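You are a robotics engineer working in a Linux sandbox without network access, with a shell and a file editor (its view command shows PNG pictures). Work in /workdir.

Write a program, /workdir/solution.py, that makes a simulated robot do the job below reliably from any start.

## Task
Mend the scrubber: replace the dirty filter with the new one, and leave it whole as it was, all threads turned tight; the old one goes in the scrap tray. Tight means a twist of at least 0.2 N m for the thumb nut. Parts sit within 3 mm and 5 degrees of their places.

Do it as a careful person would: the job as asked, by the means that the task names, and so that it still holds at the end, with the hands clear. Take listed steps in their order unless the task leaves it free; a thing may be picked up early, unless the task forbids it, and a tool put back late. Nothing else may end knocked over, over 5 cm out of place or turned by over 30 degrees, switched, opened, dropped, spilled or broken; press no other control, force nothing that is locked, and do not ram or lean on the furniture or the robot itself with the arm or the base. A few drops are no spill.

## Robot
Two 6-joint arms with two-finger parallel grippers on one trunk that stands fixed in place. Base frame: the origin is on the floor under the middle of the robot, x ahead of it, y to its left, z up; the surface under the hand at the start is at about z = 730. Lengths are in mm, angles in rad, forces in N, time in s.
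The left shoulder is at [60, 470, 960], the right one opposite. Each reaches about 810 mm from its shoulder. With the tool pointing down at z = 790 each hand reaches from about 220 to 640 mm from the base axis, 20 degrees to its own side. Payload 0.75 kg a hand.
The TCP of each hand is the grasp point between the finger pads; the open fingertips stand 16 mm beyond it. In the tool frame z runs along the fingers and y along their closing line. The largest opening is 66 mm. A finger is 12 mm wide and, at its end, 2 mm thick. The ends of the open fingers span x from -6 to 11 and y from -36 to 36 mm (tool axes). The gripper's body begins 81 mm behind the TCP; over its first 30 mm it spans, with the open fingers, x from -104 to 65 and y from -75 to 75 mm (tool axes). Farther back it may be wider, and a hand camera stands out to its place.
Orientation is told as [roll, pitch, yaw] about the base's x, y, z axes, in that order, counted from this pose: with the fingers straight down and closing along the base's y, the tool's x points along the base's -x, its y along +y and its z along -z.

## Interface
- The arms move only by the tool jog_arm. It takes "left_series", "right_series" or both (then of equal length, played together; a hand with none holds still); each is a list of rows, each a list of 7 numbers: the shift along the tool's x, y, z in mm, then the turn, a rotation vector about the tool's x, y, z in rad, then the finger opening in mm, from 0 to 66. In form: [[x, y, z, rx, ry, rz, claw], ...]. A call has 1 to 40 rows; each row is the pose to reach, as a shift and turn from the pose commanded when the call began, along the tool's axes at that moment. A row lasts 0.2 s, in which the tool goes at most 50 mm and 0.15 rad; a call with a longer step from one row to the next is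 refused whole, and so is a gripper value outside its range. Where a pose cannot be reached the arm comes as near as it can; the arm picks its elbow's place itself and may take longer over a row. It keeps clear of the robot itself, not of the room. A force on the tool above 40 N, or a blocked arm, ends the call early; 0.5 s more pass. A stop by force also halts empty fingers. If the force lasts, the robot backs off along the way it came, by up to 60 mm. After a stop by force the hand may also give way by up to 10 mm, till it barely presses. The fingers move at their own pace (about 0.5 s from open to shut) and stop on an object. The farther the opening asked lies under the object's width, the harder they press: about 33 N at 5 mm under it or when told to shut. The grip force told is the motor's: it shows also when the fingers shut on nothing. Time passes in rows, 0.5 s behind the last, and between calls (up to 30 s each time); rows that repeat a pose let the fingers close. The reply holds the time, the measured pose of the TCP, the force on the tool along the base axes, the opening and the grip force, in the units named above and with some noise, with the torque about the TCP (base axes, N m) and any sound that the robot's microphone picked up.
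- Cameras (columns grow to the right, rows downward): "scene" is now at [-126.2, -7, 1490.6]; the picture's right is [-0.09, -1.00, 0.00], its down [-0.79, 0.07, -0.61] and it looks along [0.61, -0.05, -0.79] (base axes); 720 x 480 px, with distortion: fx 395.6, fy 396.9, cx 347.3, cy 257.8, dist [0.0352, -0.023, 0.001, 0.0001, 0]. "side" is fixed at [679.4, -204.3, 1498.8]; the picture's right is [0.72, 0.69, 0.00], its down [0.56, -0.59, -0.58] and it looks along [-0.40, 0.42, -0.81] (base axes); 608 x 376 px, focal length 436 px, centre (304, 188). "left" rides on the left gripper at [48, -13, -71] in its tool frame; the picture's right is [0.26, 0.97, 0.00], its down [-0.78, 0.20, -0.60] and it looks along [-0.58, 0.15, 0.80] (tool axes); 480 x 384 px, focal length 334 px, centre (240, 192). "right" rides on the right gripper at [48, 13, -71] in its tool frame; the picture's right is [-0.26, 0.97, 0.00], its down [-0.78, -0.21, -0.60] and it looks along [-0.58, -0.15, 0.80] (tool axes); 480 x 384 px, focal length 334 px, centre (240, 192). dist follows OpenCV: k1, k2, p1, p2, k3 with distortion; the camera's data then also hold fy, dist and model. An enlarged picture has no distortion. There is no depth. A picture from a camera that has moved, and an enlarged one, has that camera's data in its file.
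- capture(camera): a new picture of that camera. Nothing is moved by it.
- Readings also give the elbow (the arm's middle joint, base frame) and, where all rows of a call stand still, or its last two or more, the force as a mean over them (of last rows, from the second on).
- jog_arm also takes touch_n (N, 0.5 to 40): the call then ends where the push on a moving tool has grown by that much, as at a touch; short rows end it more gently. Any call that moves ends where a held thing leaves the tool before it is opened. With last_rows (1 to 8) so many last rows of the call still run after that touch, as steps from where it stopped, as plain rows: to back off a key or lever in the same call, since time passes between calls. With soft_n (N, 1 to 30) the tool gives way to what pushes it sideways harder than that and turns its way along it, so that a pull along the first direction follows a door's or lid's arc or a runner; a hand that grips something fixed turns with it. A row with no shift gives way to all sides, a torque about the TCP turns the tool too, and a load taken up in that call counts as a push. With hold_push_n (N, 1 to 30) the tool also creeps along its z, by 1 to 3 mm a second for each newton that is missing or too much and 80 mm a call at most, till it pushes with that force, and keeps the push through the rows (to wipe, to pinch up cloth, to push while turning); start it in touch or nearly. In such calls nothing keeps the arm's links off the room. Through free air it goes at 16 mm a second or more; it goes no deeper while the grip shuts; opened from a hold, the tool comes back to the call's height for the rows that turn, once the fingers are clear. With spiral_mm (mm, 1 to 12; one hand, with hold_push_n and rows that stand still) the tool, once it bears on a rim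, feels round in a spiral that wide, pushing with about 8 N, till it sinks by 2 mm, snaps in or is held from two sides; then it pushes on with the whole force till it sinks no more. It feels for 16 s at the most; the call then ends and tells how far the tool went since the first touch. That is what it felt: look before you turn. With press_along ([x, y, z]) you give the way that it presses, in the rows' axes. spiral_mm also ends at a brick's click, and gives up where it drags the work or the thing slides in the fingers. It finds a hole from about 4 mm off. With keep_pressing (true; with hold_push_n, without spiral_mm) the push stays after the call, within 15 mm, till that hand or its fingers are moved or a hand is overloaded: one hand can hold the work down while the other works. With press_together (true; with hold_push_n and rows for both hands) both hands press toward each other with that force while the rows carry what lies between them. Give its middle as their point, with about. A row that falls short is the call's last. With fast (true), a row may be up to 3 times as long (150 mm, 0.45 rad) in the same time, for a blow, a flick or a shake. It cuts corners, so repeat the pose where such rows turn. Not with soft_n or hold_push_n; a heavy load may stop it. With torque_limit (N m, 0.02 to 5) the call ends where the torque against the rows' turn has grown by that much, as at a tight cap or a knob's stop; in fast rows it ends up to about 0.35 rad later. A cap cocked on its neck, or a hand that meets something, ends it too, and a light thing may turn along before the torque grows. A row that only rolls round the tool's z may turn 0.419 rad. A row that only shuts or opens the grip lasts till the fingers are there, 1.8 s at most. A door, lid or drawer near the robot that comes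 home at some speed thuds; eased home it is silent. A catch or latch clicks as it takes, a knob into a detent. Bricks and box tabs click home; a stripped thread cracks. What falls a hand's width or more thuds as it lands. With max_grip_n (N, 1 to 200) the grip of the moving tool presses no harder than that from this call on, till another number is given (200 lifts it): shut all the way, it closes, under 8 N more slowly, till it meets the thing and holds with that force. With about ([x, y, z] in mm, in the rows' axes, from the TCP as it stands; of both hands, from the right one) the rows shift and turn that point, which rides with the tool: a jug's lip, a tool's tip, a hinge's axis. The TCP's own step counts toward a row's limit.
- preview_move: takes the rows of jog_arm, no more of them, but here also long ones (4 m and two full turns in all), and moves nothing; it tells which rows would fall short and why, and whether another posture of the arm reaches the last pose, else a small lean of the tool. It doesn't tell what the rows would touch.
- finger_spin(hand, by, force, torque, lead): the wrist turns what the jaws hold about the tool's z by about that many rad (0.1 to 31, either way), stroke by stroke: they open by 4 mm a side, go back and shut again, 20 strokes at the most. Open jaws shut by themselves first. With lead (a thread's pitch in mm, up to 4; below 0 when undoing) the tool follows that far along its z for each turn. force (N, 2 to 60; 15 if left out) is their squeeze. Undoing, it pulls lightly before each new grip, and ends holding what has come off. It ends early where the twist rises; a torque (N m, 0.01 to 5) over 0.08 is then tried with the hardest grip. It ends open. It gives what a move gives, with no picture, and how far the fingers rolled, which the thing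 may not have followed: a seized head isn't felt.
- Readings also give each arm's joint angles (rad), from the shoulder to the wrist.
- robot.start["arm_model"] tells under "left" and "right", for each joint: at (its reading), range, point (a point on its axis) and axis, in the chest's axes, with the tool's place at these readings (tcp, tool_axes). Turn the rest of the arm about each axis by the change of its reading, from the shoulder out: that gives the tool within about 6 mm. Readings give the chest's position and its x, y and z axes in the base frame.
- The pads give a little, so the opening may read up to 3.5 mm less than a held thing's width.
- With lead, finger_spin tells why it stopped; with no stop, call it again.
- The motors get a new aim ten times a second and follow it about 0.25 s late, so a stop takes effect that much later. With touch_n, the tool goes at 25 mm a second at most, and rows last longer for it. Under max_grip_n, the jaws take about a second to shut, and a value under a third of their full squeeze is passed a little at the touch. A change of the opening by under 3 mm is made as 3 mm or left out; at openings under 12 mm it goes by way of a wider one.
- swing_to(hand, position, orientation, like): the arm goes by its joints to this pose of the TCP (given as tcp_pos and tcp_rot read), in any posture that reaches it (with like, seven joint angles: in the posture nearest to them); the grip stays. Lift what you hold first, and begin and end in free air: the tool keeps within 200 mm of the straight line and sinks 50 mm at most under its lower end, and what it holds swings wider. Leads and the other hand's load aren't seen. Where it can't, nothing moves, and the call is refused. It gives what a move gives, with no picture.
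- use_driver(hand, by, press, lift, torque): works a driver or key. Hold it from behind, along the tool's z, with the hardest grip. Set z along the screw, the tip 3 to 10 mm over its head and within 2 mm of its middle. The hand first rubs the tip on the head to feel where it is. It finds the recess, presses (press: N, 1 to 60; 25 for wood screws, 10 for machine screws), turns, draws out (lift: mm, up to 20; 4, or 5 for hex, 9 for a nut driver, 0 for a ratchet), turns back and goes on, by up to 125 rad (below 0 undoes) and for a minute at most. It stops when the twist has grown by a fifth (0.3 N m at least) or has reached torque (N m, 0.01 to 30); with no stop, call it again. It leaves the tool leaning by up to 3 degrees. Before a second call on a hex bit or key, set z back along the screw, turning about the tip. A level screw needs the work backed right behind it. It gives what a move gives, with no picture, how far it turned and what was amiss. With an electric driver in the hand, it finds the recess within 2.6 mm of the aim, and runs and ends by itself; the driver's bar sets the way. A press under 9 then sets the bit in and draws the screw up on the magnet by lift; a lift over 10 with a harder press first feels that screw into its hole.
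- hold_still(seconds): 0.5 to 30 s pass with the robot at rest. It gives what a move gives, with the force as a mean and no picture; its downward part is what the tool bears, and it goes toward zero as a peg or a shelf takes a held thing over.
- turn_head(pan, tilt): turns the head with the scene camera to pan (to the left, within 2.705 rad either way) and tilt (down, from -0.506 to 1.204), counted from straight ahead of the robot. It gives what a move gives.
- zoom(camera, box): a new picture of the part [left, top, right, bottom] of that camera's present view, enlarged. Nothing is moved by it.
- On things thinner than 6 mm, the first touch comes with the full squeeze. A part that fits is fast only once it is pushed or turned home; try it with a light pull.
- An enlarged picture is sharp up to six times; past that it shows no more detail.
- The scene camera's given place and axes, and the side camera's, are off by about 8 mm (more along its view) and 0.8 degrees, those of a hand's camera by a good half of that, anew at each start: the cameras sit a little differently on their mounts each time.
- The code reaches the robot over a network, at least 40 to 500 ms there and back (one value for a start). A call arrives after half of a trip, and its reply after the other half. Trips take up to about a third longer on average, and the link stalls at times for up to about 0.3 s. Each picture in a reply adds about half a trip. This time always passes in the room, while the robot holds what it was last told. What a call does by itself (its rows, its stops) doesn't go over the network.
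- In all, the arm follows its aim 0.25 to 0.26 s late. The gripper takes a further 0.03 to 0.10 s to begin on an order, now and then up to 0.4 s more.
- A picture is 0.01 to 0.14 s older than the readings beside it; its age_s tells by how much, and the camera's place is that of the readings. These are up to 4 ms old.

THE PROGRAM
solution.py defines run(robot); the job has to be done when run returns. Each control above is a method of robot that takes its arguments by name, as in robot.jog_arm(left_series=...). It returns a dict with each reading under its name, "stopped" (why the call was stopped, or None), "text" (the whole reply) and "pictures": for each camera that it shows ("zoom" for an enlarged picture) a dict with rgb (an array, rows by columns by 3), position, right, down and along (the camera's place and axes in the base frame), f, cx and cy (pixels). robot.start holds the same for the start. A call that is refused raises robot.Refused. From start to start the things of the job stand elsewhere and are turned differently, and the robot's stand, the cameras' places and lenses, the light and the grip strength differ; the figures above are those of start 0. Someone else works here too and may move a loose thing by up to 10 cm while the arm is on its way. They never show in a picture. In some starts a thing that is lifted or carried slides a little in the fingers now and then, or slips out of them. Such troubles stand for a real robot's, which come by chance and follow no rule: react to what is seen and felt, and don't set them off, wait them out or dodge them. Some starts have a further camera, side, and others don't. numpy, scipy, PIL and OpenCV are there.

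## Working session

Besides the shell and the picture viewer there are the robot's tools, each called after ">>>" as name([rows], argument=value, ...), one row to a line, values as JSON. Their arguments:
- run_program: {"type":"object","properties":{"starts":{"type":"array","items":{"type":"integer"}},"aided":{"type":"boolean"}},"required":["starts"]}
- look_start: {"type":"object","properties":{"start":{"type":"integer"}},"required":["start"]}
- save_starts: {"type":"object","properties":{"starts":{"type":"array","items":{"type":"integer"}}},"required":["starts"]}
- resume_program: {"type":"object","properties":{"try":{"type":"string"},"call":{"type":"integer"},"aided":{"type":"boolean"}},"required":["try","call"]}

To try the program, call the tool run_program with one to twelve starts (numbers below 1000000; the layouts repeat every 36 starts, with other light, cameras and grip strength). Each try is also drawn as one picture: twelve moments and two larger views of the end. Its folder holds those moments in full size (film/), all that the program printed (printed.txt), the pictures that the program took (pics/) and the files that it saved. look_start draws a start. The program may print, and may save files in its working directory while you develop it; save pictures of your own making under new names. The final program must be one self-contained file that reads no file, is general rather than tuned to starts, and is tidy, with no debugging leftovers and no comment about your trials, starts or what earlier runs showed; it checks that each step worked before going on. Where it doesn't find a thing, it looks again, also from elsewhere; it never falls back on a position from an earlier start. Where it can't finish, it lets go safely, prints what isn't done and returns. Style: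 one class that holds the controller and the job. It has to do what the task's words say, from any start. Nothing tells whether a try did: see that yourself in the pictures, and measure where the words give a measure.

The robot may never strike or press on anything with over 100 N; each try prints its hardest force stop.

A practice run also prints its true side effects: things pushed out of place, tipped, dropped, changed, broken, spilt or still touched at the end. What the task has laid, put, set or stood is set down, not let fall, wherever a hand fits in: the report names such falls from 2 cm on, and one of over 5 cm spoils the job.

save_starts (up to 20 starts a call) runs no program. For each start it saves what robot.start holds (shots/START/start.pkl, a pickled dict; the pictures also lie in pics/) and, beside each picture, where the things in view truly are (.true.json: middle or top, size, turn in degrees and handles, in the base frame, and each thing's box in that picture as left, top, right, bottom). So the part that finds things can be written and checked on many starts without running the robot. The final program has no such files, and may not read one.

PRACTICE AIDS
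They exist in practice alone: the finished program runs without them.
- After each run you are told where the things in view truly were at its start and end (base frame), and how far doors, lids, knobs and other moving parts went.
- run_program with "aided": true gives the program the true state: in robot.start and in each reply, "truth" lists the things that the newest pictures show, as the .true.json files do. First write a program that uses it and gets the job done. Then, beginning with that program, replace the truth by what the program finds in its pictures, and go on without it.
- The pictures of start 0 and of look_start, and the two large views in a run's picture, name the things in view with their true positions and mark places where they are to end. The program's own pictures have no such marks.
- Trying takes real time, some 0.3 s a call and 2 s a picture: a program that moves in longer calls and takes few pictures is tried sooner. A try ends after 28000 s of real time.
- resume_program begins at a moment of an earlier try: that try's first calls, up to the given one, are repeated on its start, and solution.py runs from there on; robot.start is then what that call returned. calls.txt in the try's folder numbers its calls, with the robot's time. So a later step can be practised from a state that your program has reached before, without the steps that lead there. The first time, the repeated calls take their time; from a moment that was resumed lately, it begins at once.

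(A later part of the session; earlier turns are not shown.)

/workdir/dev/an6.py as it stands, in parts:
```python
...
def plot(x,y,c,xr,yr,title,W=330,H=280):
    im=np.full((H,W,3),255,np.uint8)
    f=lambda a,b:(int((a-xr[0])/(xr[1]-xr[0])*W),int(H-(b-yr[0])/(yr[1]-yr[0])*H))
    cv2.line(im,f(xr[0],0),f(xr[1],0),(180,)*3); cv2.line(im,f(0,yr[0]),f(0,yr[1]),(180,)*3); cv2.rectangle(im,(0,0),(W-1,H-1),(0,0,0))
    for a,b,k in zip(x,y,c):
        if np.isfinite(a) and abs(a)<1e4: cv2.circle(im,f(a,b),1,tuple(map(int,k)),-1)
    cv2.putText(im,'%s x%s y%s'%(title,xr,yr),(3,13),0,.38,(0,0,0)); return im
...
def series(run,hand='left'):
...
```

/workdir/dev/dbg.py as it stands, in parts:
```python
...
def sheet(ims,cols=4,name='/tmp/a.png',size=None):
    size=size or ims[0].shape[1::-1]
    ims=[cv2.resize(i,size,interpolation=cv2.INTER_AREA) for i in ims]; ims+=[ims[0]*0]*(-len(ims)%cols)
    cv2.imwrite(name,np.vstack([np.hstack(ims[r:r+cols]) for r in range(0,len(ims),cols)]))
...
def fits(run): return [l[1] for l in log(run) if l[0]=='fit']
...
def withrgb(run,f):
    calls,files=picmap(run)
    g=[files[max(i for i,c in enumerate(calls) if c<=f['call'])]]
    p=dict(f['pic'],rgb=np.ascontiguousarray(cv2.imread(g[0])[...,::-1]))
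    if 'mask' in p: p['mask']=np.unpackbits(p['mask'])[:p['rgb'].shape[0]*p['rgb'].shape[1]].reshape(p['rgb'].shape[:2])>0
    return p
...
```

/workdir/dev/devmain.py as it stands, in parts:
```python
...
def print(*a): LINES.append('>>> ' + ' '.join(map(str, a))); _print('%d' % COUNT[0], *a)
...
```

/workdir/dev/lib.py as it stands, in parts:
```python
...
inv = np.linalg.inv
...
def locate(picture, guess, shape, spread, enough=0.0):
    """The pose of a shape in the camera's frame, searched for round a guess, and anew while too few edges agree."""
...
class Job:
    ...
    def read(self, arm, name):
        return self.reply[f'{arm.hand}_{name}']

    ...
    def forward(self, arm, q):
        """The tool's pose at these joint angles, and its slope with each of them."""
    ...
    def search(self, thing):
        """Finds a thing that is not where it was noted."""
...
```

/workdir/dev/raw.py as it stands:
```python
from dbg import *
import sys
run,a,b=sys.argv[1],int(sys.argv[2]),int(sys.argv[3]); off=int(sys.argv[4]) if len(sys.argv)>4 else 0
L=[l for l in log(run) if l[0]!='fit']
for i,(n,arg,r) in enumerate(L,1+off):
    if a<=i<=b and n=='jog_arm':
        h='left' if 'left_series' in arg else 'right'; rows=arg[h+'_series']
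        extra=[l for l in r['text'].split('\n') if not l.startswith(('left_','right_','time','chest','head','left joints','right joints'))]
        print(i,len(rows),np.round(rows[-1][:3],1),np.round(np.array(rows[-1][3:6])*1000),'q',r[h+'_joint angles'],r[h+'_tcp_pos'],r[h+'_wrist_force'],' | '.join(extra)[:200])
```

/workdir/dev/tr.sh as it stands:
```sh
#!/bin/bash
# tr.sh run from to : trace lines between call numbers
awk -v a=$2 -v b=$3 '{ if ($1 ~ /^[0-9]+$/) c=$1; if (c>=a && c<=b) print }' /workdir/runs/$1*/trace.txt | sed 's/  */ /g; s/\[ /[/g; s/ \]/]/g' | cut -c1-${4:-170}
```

View /tmp/a.png

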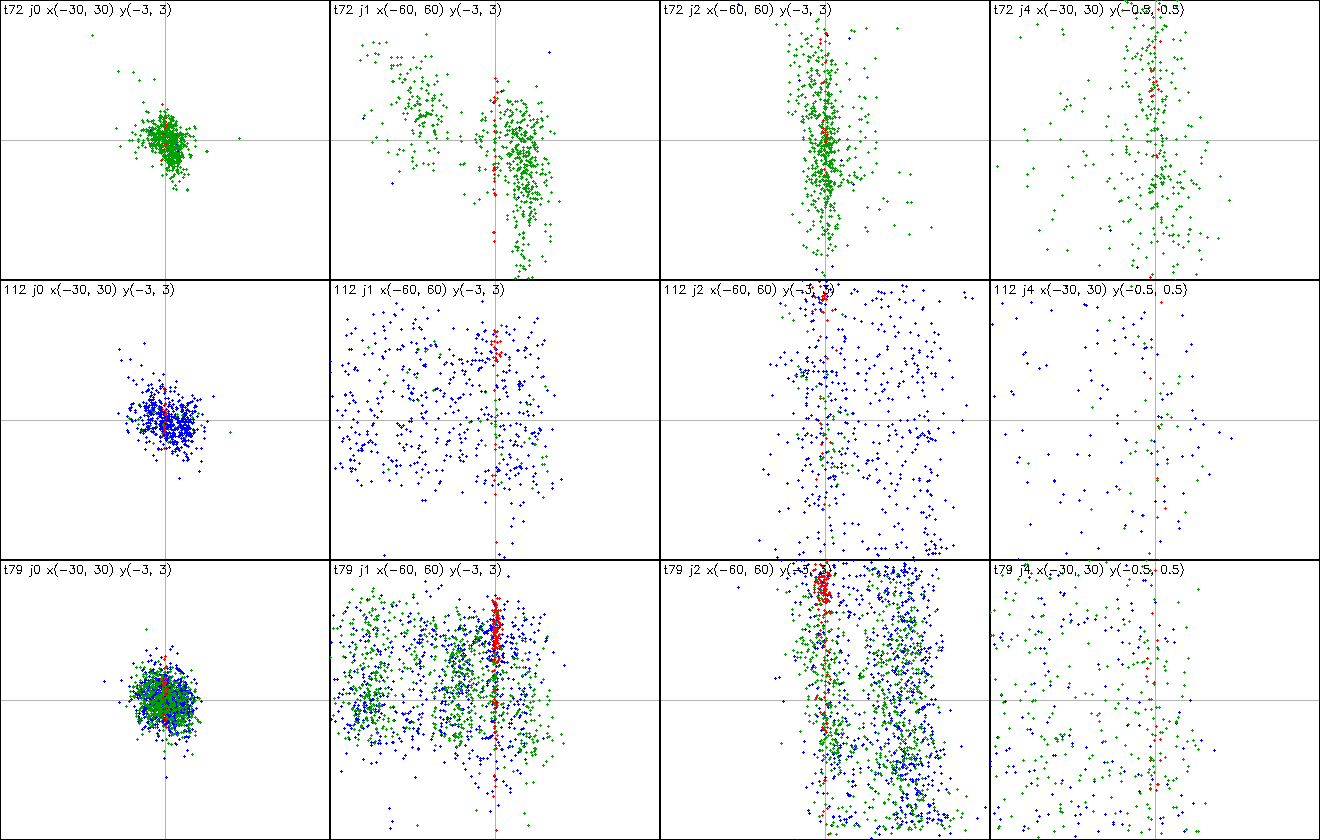

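```bash
cd /workdir/dev && cat > an7.py <<'E'
from an6 import *
ims=[]
for run in sys.argv[1:]:
    o=series(run); stops=[k for k,x in enumerate(o) if x['stop']]
    o=o[stops[0]+1:]
    lead=[];tau=[];c=[];since=0
    for x in o:
        since=0 if x['stop'] else since+1
        p,J=j.forward(a,x['q']); Jw=(J[:3]+np.cross(J[3:].T,-200*p[:3,2]).T)/1000
        lead.append(x['lead']); tau.append(np.r_[(Jw.T@x['F'])[:3],(J[3:].T@x['M'])[3:]]); c.append((0,0,255) if x['stop'] else (255,0,0) if x['q'][2]<.85 else (0,160,0))
    lead=np.array(lead);tau=np.array(tau)
    n=min(len(o),260)
    for i in (0,1,2,4): ims.append(plot(lead[:n,i]*1e3,tau[:n,i],c,(-60,60) if i in(1,2) else (-30,30),(-3,3) if i==1 else (-1.5,1.5) if i<3 else (-.3,.3),'%s j%d'%(run[-3:],i)))
sheet(ims,4)
E
python an7.py 019_start72 019_start112 019_start79 2>&1 | tail -3
```

```text
(no output)
```

View /tmp/a.png

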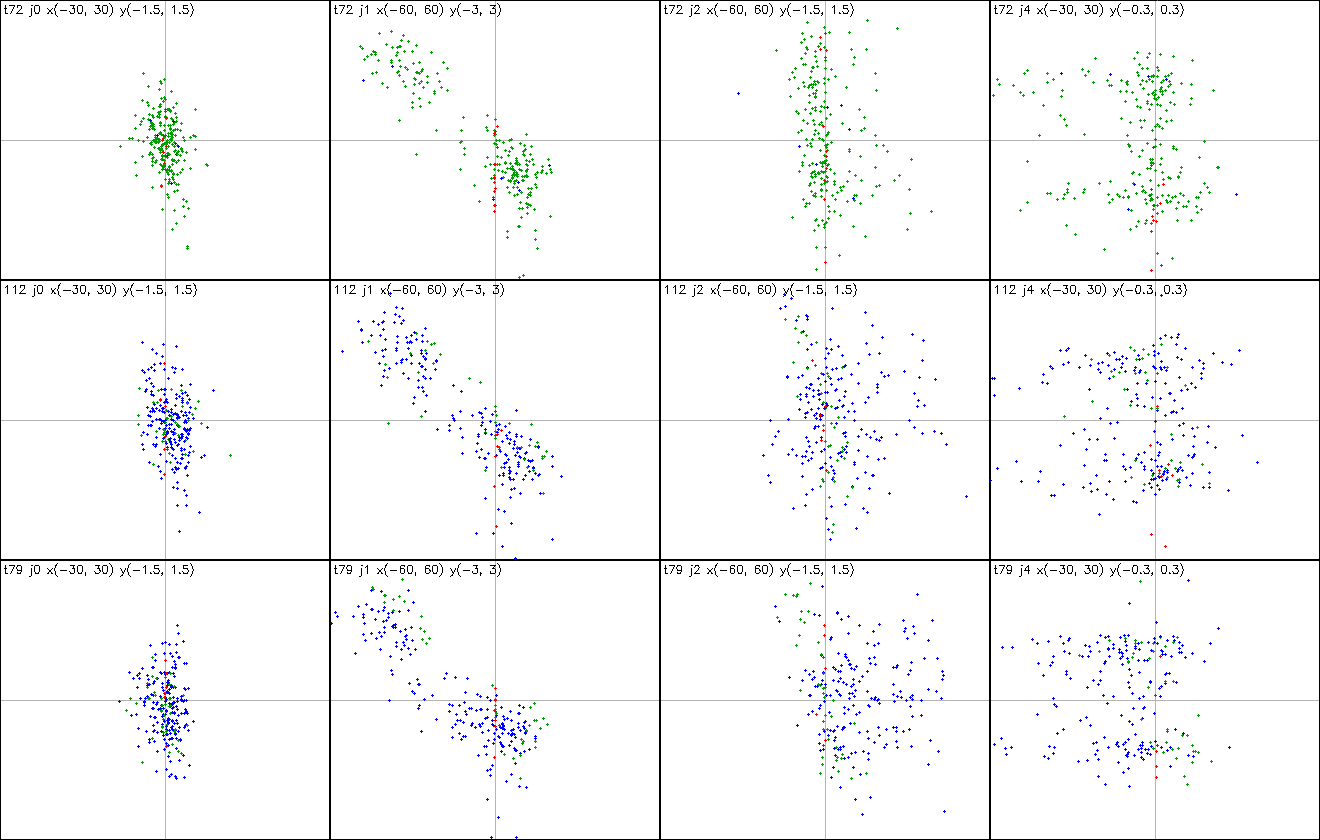

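```bash
cd /workdir/dev && for s in 72 75 79 100 112; do grep STOP ../runs/019_start$s/trace.txt | grep -v ": touch" | sed "s/^/$s /" | cut -c1-200; done; echo; ./tr.sh 019_start72 842 851 | cut -c1-140; echo; ./tr.sh 019_start100 606 612| cut -c1-140; echo;  ./tr.sh 019_start100 2288 2299| cut -c1-140; echo; for s in 72 75 79 100; do grep -B3 "has slid" ../runs/019_start$s/trace.txt | grep "hold\|slid" | sed "s/^/$s /; s/  */ /g" | cut -c1-150; done
```

```text
72 850 t1395 STOP row 3 (left hand): the held thing left the tool
75 584 t978 STOP row 4 (left hand): the held thing left the tool
100 612 t878 STOP row 3 (left hand): the force on the tool passed its limit at 40 N (the readings are from after the stop)
100 2297 t2924 STOP row 1 (left hand): the held thing left the tool
112 320 t502 STOP row 26 (left hand): the held thing left the tool

842 t1384 TRUE nut 380,48,829,-39,0
842 t1384 roll J7 2.424 gap 24.5 33.2 F [-1.3, -0.2, 5.5] M 0.29 [375.2 51.6 846.]
843 t1385 roll J7 2.379 gap 24.5 32.9 F [0.5, -2.1, 5.0] M 0.21 [374.8 51. 846.2]
844 t1386 roll J7 2.346 gap 24.3 33.0 F [-3.5, 0.0, 2.0] M 0.18 [374.6 50.7 846.2]
845 t1388 TRUE nut 380,48,829,-41,0
845 t1388 roll J7 2.267 gap 24.3 32.8 F [-0.3, -2.3, 5.5] M 0.24 [373.8 50.2 846.1]
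846 t1389 roll J7 2.189 gap 23.9 32.8 F [-5.8, 3.3, 0.9] M 0.15 [373.3 49.7 845.9]
847 t1391 roll J7 2.129 gap 23.6 33.0 F [-4.8, 1.3, 1.7] M 0.18 [372.8 49.3 846.]
848 t1392 roll J7 2.004 gap 22.5 33.1 F [-4.4, 1.1, 2.6] M 0.07 [371.3 48.4 846.2]
849 t1393 TRUE new 381,84,776,-90,1; nut 382,49,830,-40,1
849 t1393 roll J7 1.881 gap 16.0 33.4 F [-1.2, -5.5, 2.3] M -0.01 [368.8 45.5 846.1]
850 t1395 STOP row 3 (left hand): the held thing left the tool
850 t1395 TRUE base 382,85,786,-90,2; fan 382,85,816,-90,2; cart 382,85,797,-90,2; nut 383,121,831,-34,2 384,49,831,-41,2
>>> Trying again: the left hand was stopped.
851 t1396 TRUE base 381,85,785,-90,0; fan 380,85,815,-90,0; cart 380,85,796,-90,0; nut 380,121,829,-34,0 381,49,829,-41,0

612 t878 STOP row 3 (left hand): the force on the tool passed its limit at 40 N (the readings are from after the stop)
612 t878 TRUE new 476,86,842,90,1
>>> Trying again: the left hand was stopped.

2288 t2913 roll J7 2.269 gap 24.5 32.9 F [-1.1, 0.5, 5.7] M 0.18 [481.8 120.4 845.6]
2289 t2914 roll J7 2.220 gap 24.5 32.7 F [-3.9, 2.8, 1.2] M 0.27 [481.4 119.9 845.4]
2290 t2916 roll J7 2.190 gap 24.5 33.0 F [-5.1, 3.8, 0.3] M 0.27 [481.3 119.5 845.5]
2291 t2917 TRUE nut 480,121,829,-89,0
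2291 t2917 roll J7 2.151 gap 24.5 32.9 F [-5.0, 2.5, -0.2] M 0.29 [481.3 119.2 845.5]
2292 t2918 roll J7 2.117 gap 24.5 33.0 F [-5.2, 2.5, 0.4] M 0.3 [481.1 118.9 845.5]
2293 t2919 roll J7 2.073 gap 24.1 33.1 F [-6.7, 3.6, 1.4] M 0.13 [480.8 118.6 845.8]
2294 t2921 roll J7 2.037 gap 23.9 33.2 F [-1.8, -0.5, 4.6] M 0.1 [480.7 118.2 845.7]
2295 t2922 roll J7 1.873 gap 22.9 33.2 F [-3.3, -0.5, 6.8] M 0.13 [479.5 116.7 845.3]
2296 t2923 TRUE base 481,86,787,-91,2; fan 482,87,817,-90,2; cart 481,87,798,-90,2; new 481,86,778,89,2; nut 483,123,831,-90,2
2296 t2923 roll J7 1.712 gap 11.2 32.5 F [-1.4, -4.1, 5.3] M 0.11 [476.5 112.7 845.5]
2297 t2924 STOP row 1 (left hand): the held thing left the tool
>>> Trying again: the left hand was stopped.
2298 t2925 TRUE base 480,85,785,-90,0; fan 480,85,815,-90,0; cart 480,85,796,-90,0; new 480,85,776,89,0; nut 481,121,829,-90,0
2299 t2928 move [475.1 112.4 880.6] [0.7 -1.4 5.3 -0.5 -0.5 -0.2] [-1.8, 0.9, -4.0]
2299 t2928 ===== 9 tighten the left nut

72 466 t788 hold fan True #123 0.74 [ 0.9 0.6 -0.6 0. 0.5 0.2] [ 2. 0. -0.3 0.1 0.4 0.2]
72 468 t794 hold fan True #124 0.77 [-0.2 -0. -5.1 -0.3 1.6 -0.1] [ 1.7 -0. -5.4 -0.2 2. 0.1]
72 >>> Trying again: the fan has slid in the fingers.
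75 468 t795 hold new filter True #133 0.89 [ 0.8 -0.7 -0.4 -0.1 0.5 -0. ] [-0.1 -0.1 -0.1 -0.2 0.6 -0.1]
75 470 t801 hold new filter True #134 0.89 [-0.1 0. -5.5 0.1 0.3 0. ] [-0.3 -0.1 -5.5 -0.1 0.9 -0.1]
75 >>> Trying again: the new filter has slid in the fingers.
75 770 t1225 hold left nut True #183 0.45 [ 1.1 -0.7 0. 0.1 -3.8 0. ] [ 2. -0. -4.3 -0.2 -2. 0.1]
75 >>> Trying again: the left nut has slid in the fingers.
75 816 t1297 hold left nut True #194 0.51 [ 0.1 -0.2 -0. -0.4 0.4 0. ] [ 0.2 -0.1 -4. -0.4 2. 0.1]
75 >>> Trying again: the left nut has slid in the fingers.
79 940 t1496 hold cartridge True #187 0.90 [-0.1 0.1 -3.1 0.4 0.1 0. ] [ 0.7 0.1 -4.3 -0.4 0.5 0.2]
79 >>> Trying again: the cartridge has slid in the fingers.
79 1866 t2801 hold fan True #289 0.71 [-0.1 -0. -3.7 -0.2 0.2 0.1] [-0.1 0.1 -4.4 -0.4 0.7 0.2]
79 >>> Trying again: the fan has slid in the fingers.
100 2367 t3014 hold right nut True #337 0.57 [ 0.4 0.1 0. 0.2 -2.5 -0. ] [ 2.3 0.6 -4.5 -0.1 -3.8 -0.2]
100 >>> Trying again: the right nut has slid in the fingers.
```

```bash
cd /workdir/dev && ./tr.sh 019_start75 161 217 | grep -v "TRUE" | cut -c1-130; python raw.py 019_start75 200 216 | cut -c1-110
```

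```text
161 t280 look left left nut True #47 0.49 [0.3 0. -1. -0.1 -0.1 0.] [295.9 63.6 737.7] y0 t0.0
161 t280 ===== 2 take off the right nut
163 t290 sight left True #48 0.77 [-0.1 0.5 -0.8 0.1 0.2 -0.2] s1 [430.5 33.7 738.7] -90.1 [13 5 -7 -29 1 48] 
164 t292 settle 1 True [-0.1 0.3 -1.3 2.8 2.4 0.1]
165 t292 sight left True #49 0.78 [-0.2 0.1 0. 0.1 0.1 -0.1] s1 [430.5 33.6 738.7] -90.2 [13 5 -7 -29 1 49] 
166 t292 sight left True #50 0.80 [-0.1 -0.1 0.1 0. 0.1 -0.] s0 [430.5 33.4 738.7] -90.2 [13 6 -8 -29 1 49] 
166 t292 rise -0.95 exp 0.00 #51 0.60 [0. -0.3 -1. 0.1 -0.1 0.]
171 t300 settle 5 True [1.3 -0.5 -2.2 2.1 1.5 -0.3]
172 t301 roll J7 -2.744 gap 24.5 33.0 F [1.9, 0.4, 4.4] M -0.01 [429.2 -2. 845.8]
174 t303 roll J7 -1.868 gap 24.8 33.1 F [-4.6, 3.9, 3.0] M -0.03 [429.1 -1.8 845.7]
176 t306 lift 1 -1.3
178 t308 sight left True #52 0.78 [-0.1 -0.6 0.1 0. 0.1 0.1] s1 [430.1 33.5 738.8] -90.1 [13 6 -9 -29 1 49] 
178 t308 rise 0.51 exp 0.14 #53 0.61 [-0. 0.3 0.4 -0.2 -0.1 0.]
181 t312 settle 2 True [0.8 -0.5 -1.1 2.1 1.6 0.4]
182 t314 roll J7 -2.749 gap 25.5 8.1 F [6.9, -5.0, 7.5] M 0.0 [429.7 -1.4 843.]
184 t318 roll J7 2.737 gap 25.2 9.8 F [2.8, -4.0, 7.0] M 0.0 [429.1 -0.9 839.3]
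187 t322 lift 2 -0.1
189 t326 sight left True #54 0.66 [-0.1 -0.8 0.5 0.4 0.3 -0.1] s7 [429.4 33.4 738.8] -90.2 [13 6 -9 -27 1 49] 
189 t326 rise 0.69 exp 1.12 #55 0.58 [-0. -0. -0.4 0.1 0. -0.]
194 t333 settle 4 True [0.7 -1. -0.2 1.7 1.4 -0.2]
195 t335 roll J7 -2.745 gap 25.2 7.9 F [-3.0, 6.1, 1.5] M -0.04 [428.9 -1.6 845.3]
197 t340 roll J7 2.734 gap 25.2 7.8 F [7.9, -8.5, 5.9] M -0.04 [429.3 -1.4 838.9]
199 t342 lift 1 5.1
201 t346 sight left True #56 0.63 [-0.1 -0.2 0.3 0.7 0.6 0.1] s16 [428.7 33.2 738.8] -90.1 [12 6 -7 -25 0 50] 
201 t346 rise -0.15 exp 1.87 #57 0.57 [-0.5 -0.1 -2. 0. -0.1 -0.]
216 t367 settle 14 False [0.2 -0.2 -8.4 2.4 1.8 0.]
>>> Trying again: the hand did not come round the right nut.
200 14 [0. 0. 0.] [   0.    0. -784.] q [0.897, 1.026, 0.0, 0.557, 0.028, 1.496, -2.74] [430.5, -2.1, 861.9] [
202 1 [-3.7 -2.2 17.6] [ 12. -27.  -1.] q [0.897, 1.025, 0.0, 0.553, 0.024, 1.496, -2.747] [431.1, -2.5, 863.6
203 4 [-3.9 -2.4 21.3] [ 11. -28.  12.] q [0.897, 1.04, 0.0, 0.572, 0.028, 1.478, -2.761] [429.2, -1.5, 848.9]
204 3 [-1.1 -3.3 -0.1] [ 10.  -8. -16.] q [0.895, 1.047, 0.0, 0.574, 0.026, 1.487, -2.749] [428.0, 1.5, 843.4]
205 3 [  7.4   3.9 -26.7] [-22.  55.   2.] q [0.895, 1.047, 0.0, 0.567, 0.023, 1.484, -2.749] [429.9, 0.5, 845
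206 3 [-1.3  3.8  0. ] [-7. -1.  4.] q [0.901, 1.045, 0.0, 0.567, 0.023, 1.484, -2.747] [428.2, -1.0, 846.3] [
207 3 [ 1.8 -3.7 -0.1] [-2.  0. -6.] q [0.895, 1.045, 0.0, 0.553, 0.03, 1.487, -2.749] [431.1, -2.1, 851.0] [-
208 3 [-9.3 -2.5 25.6] [ 30. -50.   7.] q [0.899, 1.045, 0.0, 0.569, 0.017, 1.487, -2.751] [428.8, 0.7, 845.6]
209 3 [ 3.1 -0.7 -0.1] [-14.   8.  -8.] q [0.895, 1.049, 0.0, 0.567, 0.023, 1.48, -2.751] [430.5, -0.3, 845.1]
210 3 [-3.3  2.7  0.1] [  3. -10.   6.] q [0.895, 1.049, 0.0, 0.579, 0.031, 1.477, -2.751] [427.8, 0.5, 841.1]
211 3 [  7.1   2.3 -26.8] [-13.  54.   3.] q [0.895, 1.042, 0.0, 0.572, 0.024, 1.475, -2.751] [430.6, -0.8, 84
212 3 [-2.5 -0.4 -0. ] [  4. -12.   0.] q [0.897, 1.038, 0.0, 0.565, 0.023, 1.492, -2.749] [429.5, 0.1, 852.2]
213 3 [-3.7 -2.  27.7] [ 12. -32.  -1.] q [0.899, 1.047, 0.0, 0.567, 0.024, 1.477, -2.749] [429.7, -1.7, 845.9
214 3 [-1.3 -3.3 -0.1] [  4. -12.  -4.] q [0.899, 1.051, 0.0, 0.567, 0.024, 1.489, -2.749] [428.1, 0.5, 843.8]
215 3 [  7.    3.1 -26.4] [-22.  51.   1.] q [0.895, 1.04, 0.0, 0.578, 0.023, 1.471, -2.751] [430.6, -0.7, 846
216 3 [-3.3  1.8  0.1] [  3. -11.   4.] q [0.897, 1.037, 0.0, 0.555, 0.026, 1.499, -2.751] [429.8, -1.0, 855.4
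```

```bash
cd /workdir/dev && cat > tw.py <<'E'
import sys,re,glob
for run in sys.argv[1:]:
    L=open(glob.glob('/workdir/runs/%s*/trace.txt'%run)[0]).read().split('\n'); on=False; out=''; yaw=''
    for l in L:
        if '=====' in l: on=' 9 ' in l or ' 10 ' in l
        m=re.search(r'roll J7 (\S+) gap (\S+) (\S+) .* M (\S+)',l)
        if on and m and float(m[3])>25: out+=' %d|%.1f|%d'%(round(float(m[1])*100),float(m[2])-24,round(float(m[4])*100))
        elif out and 'TRUE' not in l:
            if out.count('|')>6: print(run[-3:],l.split()[0],out)
            out=''
E
python tw.py 019_start72 019_start75 019_start100 013_start36; ./tr.sh 019_start75 178 201 | grep TRUE | cut -c1-150; python raw.py 019_start100 609 612 | cut -c1-150; ./tr.sh 019_start79 412 418 | cut -c1-170
```

```text
t72 675  275|0.5|3 256|0.5|5 237|0.5|2 214|0.5|4 190|0.5|8 169|0.5|5 148|0.5|1 125|0.5|4 101|0.5|3 76|0.5|9 57|0.5|6 37|0.5|7 15|0.5|3 -6|0.5|9 -26|0.5|6 -46|0.5|6 -68|0.5|4 -91|0.5|0 -116|0.5|2 -140|0.5|8 -161|0.5|6 -181|0.5|9 -201|0.5|10 -219|0.5|18 -231|0.5|23 -238|0.5|26 -242|0.5|27 -246|0.5|31
t72 697  275|0.8|-2 258|0.7|29 254|0.7|28 251|0.7|29 247|0.5|29 244|0.5|27 240|0.5|27 237|0.5|28 233|0.7|25 230|0.7|26 225|0.7|27 222|0.7|31 218|0.7|33
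t72 833  275|0.7|-3 256|0.7|2 237|0.7|3 213|0.7|6 190|0.7|5 168|0.7|4 144|0.7|2 120|0.7|2 95|0.7|9 75|0.7|2 55|0.7|5 32|0.7|4 8|0.7|7 -13|0.7|1 -35|0.7|4 -59|0.7|6 -81|0.7|5 -103|0.7|3 -127|0.7|6 -149|0.7|-1 -172|0.7|3 -197|0.7|9 -216|0.7|12 -233|0.7|23 -240|0.7|26 -244|0.7|25 -248|0.7|29
t72 850  275|0.8|-2 258|0.7|22 250|0.7|22 242|0.5|29 238|0.5|21 235|0.3|18 227|0.3|24 219|-0.1|15 213|-0.4|18 200|-1.5|7 188|-8.0|-1
t72 878  275|0.8|1 259|0.7|32 254|0.8|20 251|0.8|24 245|0.8|29 241|0.7|28 238|0.7|31 235|0.7|29 231|0.5|27 227|0.5|26 224|0.7|24 219|0.7|27 216|0.7|29 212|0.7|23 209|0.7|32 205|0.7|31
t75 978  276|0.5|-8 258|0.5|4 240|0.5|6 217|0.5|4 194|0.5|5 170|0.5|3 148|0.5|5 124|0.5|7 103|0.5|8 82|0.5|6 61|0.5|5 38|0.5|5 15|0.5|3 -8|0.5|9 -28|0.5|7 -48|0.5|2 -69|0.5|9 -89|0.5|8 -109|0.5|7 -129|0.5|1 -151|0.5|6 -174|0.5|5 -196|0.5|1 -220|0.5|2 -245|0.5|4 -269|0.5|2
t75 1012  275|0.5|1 257|0.5|5 239|0.5|3 215|0.5|6 192|0.5|2 170|0.5|2 145|0.5|7 124|0.5|6 101|0.5|2 79|0.5|4 55|0.5|2 30|0.5|3 6|0.5|7 -16|0.5|5 -38|0.5|6 -60|0.5|4 -82|0.5|5 -106|0.5|2 -129|0.5|0 -154|0.5|8 -175|0.5|6 -195|0.5|8 -216|0.5|16 -229|0.5|22 -237|0.5|21 -245|0.5|18
t75 1027  275|0.8|2 259|0.8|28 255|0.8|29 252|0.8|25 248|0.8|31 245|0.8|33
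100 2271  275|0.7|-2 256|0.7|5 237|0.7|3 213|0.7|4 190|0.7|2 165|0.7|5 142|0.7|5 119|0.7|4 95|0.7|5 71|0.7|1 49|0.7|1 23|0.7|3 -2|0.7|6 -24|0.7|2 -47|0.7|8 -67|0.7|5 -88|0.7|6 -111|0.7|2 -133|0.7|3 -158|0.7|1 -183|0.7|3 -208|0.7|6 -230|0.7|7 -251|0.7|15
100 2297  275|0.7|4 258|0.7|23 251|0.7|25 246|0.7|26 242|0.7|30 238|0.7|27 235|0.7|30 231|0.7|25 227|0.5|18 222|0.5|27 219|0.5|27 215|0.5|29 212|0.5|30 207|0.1|13 204|-0.1|10 187|-1.1|13 171|-12.8|11
100 2322  275|0.5|2 258|0.7|29 255|0.7|26 252|0.7|31 248|0.5|30 244|0.5|23 241|0.5|28 237|0.7|20 234|0.7|25 228|0.7|33 225|0.7|41
100 2525  275|0.8|3 256|0.8|4 237|0.8|4 213|0.8|7 192|0.8|5 170|0.8|2 147|0.8|-2 122|0.8|4 98|0.8|2 73|0.8|6 50|0.8|7 29|0.8|7 7|0.8|5 -14|0.8|2 -38|0.8|2 -63|0.8|5 -86|0.8|0 -110|0.8|5 -133|0.8|5 -156|0.8|0 -180|0.8|1 -205|0.8|1 -230|0.8|0 -255|0.8|1
t36 361  275|0.8|-3 258|0.7|24 252|0.8|22 246|0.8|22 238|0.7|30 234|0.7|29 231|0.6|30 228|0.6|30 224|0.4|27 220|0.4|25 216|0.4|22 211|0.6|19 204|0.6|32 200|0.6|31
184 t318 TRUE nut 430,-2,830,-95,0
197 t340 TRUE nut 430,-2,831,-144,0
609 3 [ 1.5 -0.6  6.8] [10. 11. -4.] q [0.735, 0.949, 0.0, 0.728, 0.04, 1.51, -0.857] [475.9, 83.1, 855.5] [-4.8, 1.7, 25.9] 
610 3 [ 1.4 -0.7  6.7] [11. 10. -4.] q [0.735, 0.949, 0.0, 0.726, 0.038, 1.513, -0.855] [475.8, 83.2, 855.5] [-7.5, 4.5, 26.1] 
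611 3 [ 1.3 -0.6  6.7] [11.  8. -3.] q [0.735, 0.949, 0.0, 0.724, 0.038, 1.513, -0.855] [475.9, 83.4, 855.4] [-4.9, 1.8, 32.2] 
612 3 [ 1.1 -0.7  6.7] [10.  8. -3.] q [0.735, 0.949, 0.0, 0.719, 0.04, 1.522, -0.853] [475.7, 83.8, 857.2] [-8.0, 7.6, -2.3] stops so far: 1, the har
414 t732 settle 3 True [0.1 0.4 0.1 0.3 0.4 0.1]
415 t732 look left new filter True #120 0.82 [0.4 -0.2 -0.4 0.7 -0.5 -0.] [523.3 -9.7 739.2] y97 t0.0
416 t736 move [522.6 12.3 765.8] [-2.2 1.6 -7.3 0.5 0.6 -0.1] [-3.2, 3.4, 1.3]
>>> Trying again: something is in the way of the fingers at the new filter.
418 t740 move [521.7 14.1 799.] [1.1 -1.7 6.6 -0.7 -0.8 0.2] [2.5, -1.2, -3.4]
418 t740 ===== 6 fit the new filter
418 t740 plan new filter left 0.45 [9.8 0. 19.4] [523.3 -9.7 739.2] y97 t0.0
```

```bash
cd /workdir/dev && for s in 72 75 79 100 112; do echo "== $s"; awk '/=====/{st=$4} /TRUE/ && /base [0-9]/{match($0,/base [0-9,-]+/); s=substr($0,RSTART+5,RLENGTH-5); split(s,v,","); if (v[3]>786 || v[5]>1 || p) printf "%s/%s:%s ", st,$1,s; p=(v[3]>786||v[5]>1)}' ../runs/019_start$s/trace.txt | cut -c1-1100; echo; done
```

```text
== 72
10/850:382,85,786,-90,2 10/851:381,85,785,-90,0 

== 75
2/251:430,34,790,-90,0 2/252:430,34,785,-90,0 5/428:428,34,786,-90,2 5/429:430,34,785,-90,0 6/523:428,35,786,-90,2 6/524:430,35,785,-90,0 

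== 79
7/1134:430,37,787,-90,2 7/1135:430,35,785,-90,0 7/1573:428,35,786,-90,2 7/1574:430,35,785,-90,0 8/2007:429,37,787,-90,2 8/2009:427,38,790,-90,4 

== 100
4/329:478,85,787,-90,3 4/330:480,85,785,-90,0 5/351:478,85,787,-90,2 5/352:479,85,785,-90,0 6/709:478,86,787,-90,1 6/710:480,85,785,-90,0 7/1125:479,87,787,-90,2 7/1127:479,86,785,-90,0 8/1166:479,88,788,-90,3 8/1167:479,86,785,-90,0 8/1704:478,86,786,-90,2 8/1705:480,86,785,-90,0 9/2296:481,86,787,-91,2 9/2298:480,85,785,-90,0 9/2314:480,85,787,-91,0 9/2315:480,85,789,-91,1 9/2321:480,85,785,-90,0 10/2507:480,85,787,-90,1 10/2512:480,85,791,-90,1 10/2513:482,82,791,-91,1 10/2515:491,79,793,-104,4 10/2516:500,76,795,-119,4 10/2517:502,73,793,-126,3 10/2518:503,70,793,-131,2 10/2519:507,65,794,-143,3 10/2521:506,64,796,-143,4 10/2522:506,61,793,-151,6 10/2523:508,57,793,-160,6 10/2524:510,50,793,-173,6 10/2525:504,57,790,-173,8 

== 112
6/829:429,38,788,-90,3 6/833:430,36,786,-90,1 
```

```bash
cd /workdir/dev && f(){ ./tr.sh $1 $2 $3 | grep "dab\|sight\|hold\|TRUE.*nut\|>>>" | sed -E 's/ t[0-9]+//; s/sight left (\w+) #[0-9]+ ([0-9.]+) \[[^]]*\] (s[0-9]+) \[[^]]*\] [-0-9.]+ \[[^]]*\]/S \2 \3/; s/hold (left|right) nut (\w+) #[0-9]+ ([0-9.]+) \[[^]]*\]/H \3/; s/TRUE //' | awk '/ nut [0-9]/{last=$0; next} {if(last&&/dab/)print last; last=""; print}' | cut -c1-100; }; f 019_start72 530 570 | head -22; echo; f 019_start72 706 745 | head -16; echo; f 019_start75 1150 1198 | tail -24
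```

```text
531 H 0.46 [-0.1 -0.2 -2.1 0.2 -2.1 -0.2]
535 H 0.54 [0.2 0.3 -2.5 0.2 -1.1 -0.2]
535 S 0.80 s3 [-36.5 -1.6 12.]
546 nut 375,120,838,-6,1
546 dab [2.2 -0.6 1.6 -0.2 -0.1 -0.] [1.8, -2.5, 3.8] h 6.4
547 H 0.54 [0.3 0.2 -2.5 0. -1.7 -0.2]
547 S 0.72 s2 [-36.1 -5.6 6.3]
554 nut 380,119,838,-7,1
554 dab [0.3 0.9 0.2 0.7 0.7 0.4] [-2.3, 1.8, -1.4] h 7.8
555 H 0.48 [-1.1 -0. -0.9 0.2 0.2 -0.2]
555 S 0.88 s3 [-33.7 0. 7.5]
567 nut 380,121,835,-6,0
567 dab [-0.1 0.3 2.8 -0.4 -0.3 -0.] [-2.0, 0.7, 1.6] h 5.2
568 H 0.53 [-1.3 -0. -0.9 0.7 1.3 -0.1]
568 S 0.76 s2 [-35.3 0.2 5.3]

709 H 0.48 [-0.4 -0.1 -1.4 -0.2 0.7 0.1]
713 H 0.53 [-0.2 0.2 -1.8 -0.2 1. 0.1]
713 S 0.64 s11 [36.8 -0.8 15.]
720 nut 377,46,838,-12,1
720 dab [0.6 1.6 1.7 0.2 0.1 -0.1] [-1.5, 1.6, 1.5] h 6.3
721 H 0.58 [0.1 0.2 -1.9 -0.4 0.2 0.1]
721 S 0.65 s5 [38.2 -3.4 6.1]
731 nut 380,48,835,-13,0
731 dab [-1.1 0.2 2.3 -0. 0.1 -0.] [0.1, 0.1, -0.9] h 5.7
732 H 0.57 [-1. -0.3 0. -0.2 -0.5 0.1]
732 S 0.64 s5 [36.2 0.8 5.7]
736 S 0.55 s3 

1157 nut 432,-6,854,-152,5
1157 dab [-0.3 -0.2 -12.7 3.8 3.1 -0.1] [-7.8, 9.7, -0.8] h 20.7
1158 H 0.53 [2.4 0.1 -3.7 -1.3 -1.9 0.]
1158 S 0.70 s0 [37.5 1.7 20.7]
1173 nut 432,-7,853,-152,5
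1173 dab [-0.1 -0. -11.6 4.3 3.3 0.] [0.7, -1.7, 0.0] h 19.5
1174 H 0.61 [2.3 0.2 -3.7 -1.3 -1.6 0.]
1174 S 0.68 s0 [38.6 2.1 19.4]
1191 nut 431,-5,838,-152,2
1191 dab [0.1 -0.4 3.8 2.9 2.5 -0.2] [5.3, -8.4, 6.6] h 4.2
1192 H 0.50 [2.7 0. -3.6 -1.2 -3.2 0.1]
1192 S 0.62 s3 [35.8 0.5 4.2]
1197 S 0.50 s3 
>>> Trying again: the right nut is not seen on its stud.
```

```bash
cd /workdir/dev && cat > t7.py <<'E'
from dbg import *
import sys
# nut fits with known truth: first rise of each nut (0) and looks on the board
for R in (12.7,12.45):
  out=[]
  for run in ('019_start72','019_start75','019_start79','019_start100','019_start112'):
    F=fits(run); L=open(glob.glob('/workdir/runs/%s/trace.txt'%run)[0]).read().split('\n'); res=[]
    for k,l in enumerate(L):
        w=l.split()
        if ' rise ' in l and 'exp 0.00' in l and w[3]!='None' and int(w[0])<340:
            f=F[int(w[6][1:])]; p=withrgb(run,f); sh=dict(solids=[(0,R,R,R,4,13)],marks=[(0,3.3,3.3,3.3,13)])
            fit=locate(p,f['guess'],sh,f['spread']); res.append('%.1f/%.2f'%((inv(f['guess'])@fit.pose)[2,3],fit.share))
    n=0
    for k,l in enumerate(L):
        w=l.split()
        if ' hold ' in l and 'nut True' in l and int(w[0])>500 and n<3:
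            n+=1; f=F[int(w[6][1:])]; p=withrgb(run,f); sh=dict(solids=[(0,R,R,R,4,13)],marks=[(0,3.3,3.3,3.3,13)])
            fit=locate(p,f['guess'],sh,f['spread']); off=float(l.split('[')[2].split()[2].strip(']')); res.append('h%.1f/%.2f'%(off+(inv(f['fit']['pose'])@fit.pose)[2,3],fit.share))
    print(R,run[-3:],*res)
E
python t7.py
```

```text
12.7 t72 -1.5/0.59 -0.7/0.53 h-2.1/0.46 h-2.5/0.54 h-2.5/0.54
12.7 t75 -0.1/0.56 -1.0/0.60 h0.1/0.44 h0.4/0.53 h0.2/0.54
12.7 t79 -1.0/0.59 -0.4/0.55
12.7 100 -0.1/0.62 -1.4/0.60 h0.7/0.52 h0.5/0.57 h0.1/0.55
12.7 112 -0.8/0.62 -0.8/0.56
12.45 t72 -0.3/0.62 0.4/0.55 h-1.2/0.46 h-0.9/0.54 h-1.4/0.57
12.45 t75 0.9/0.54 0.3/0.60 h0.1/0.47 h1.2/0.60 h0.9/0.62
12.45 t79 0.2/0.59 0.6/0.56
12.45 100 0.7/0.58 -0.8/0.59 h2.1/0.56 h1.3/0.61 h0.7/0.54
12.45 112 0.4/0.60 -0.0/0.59
```

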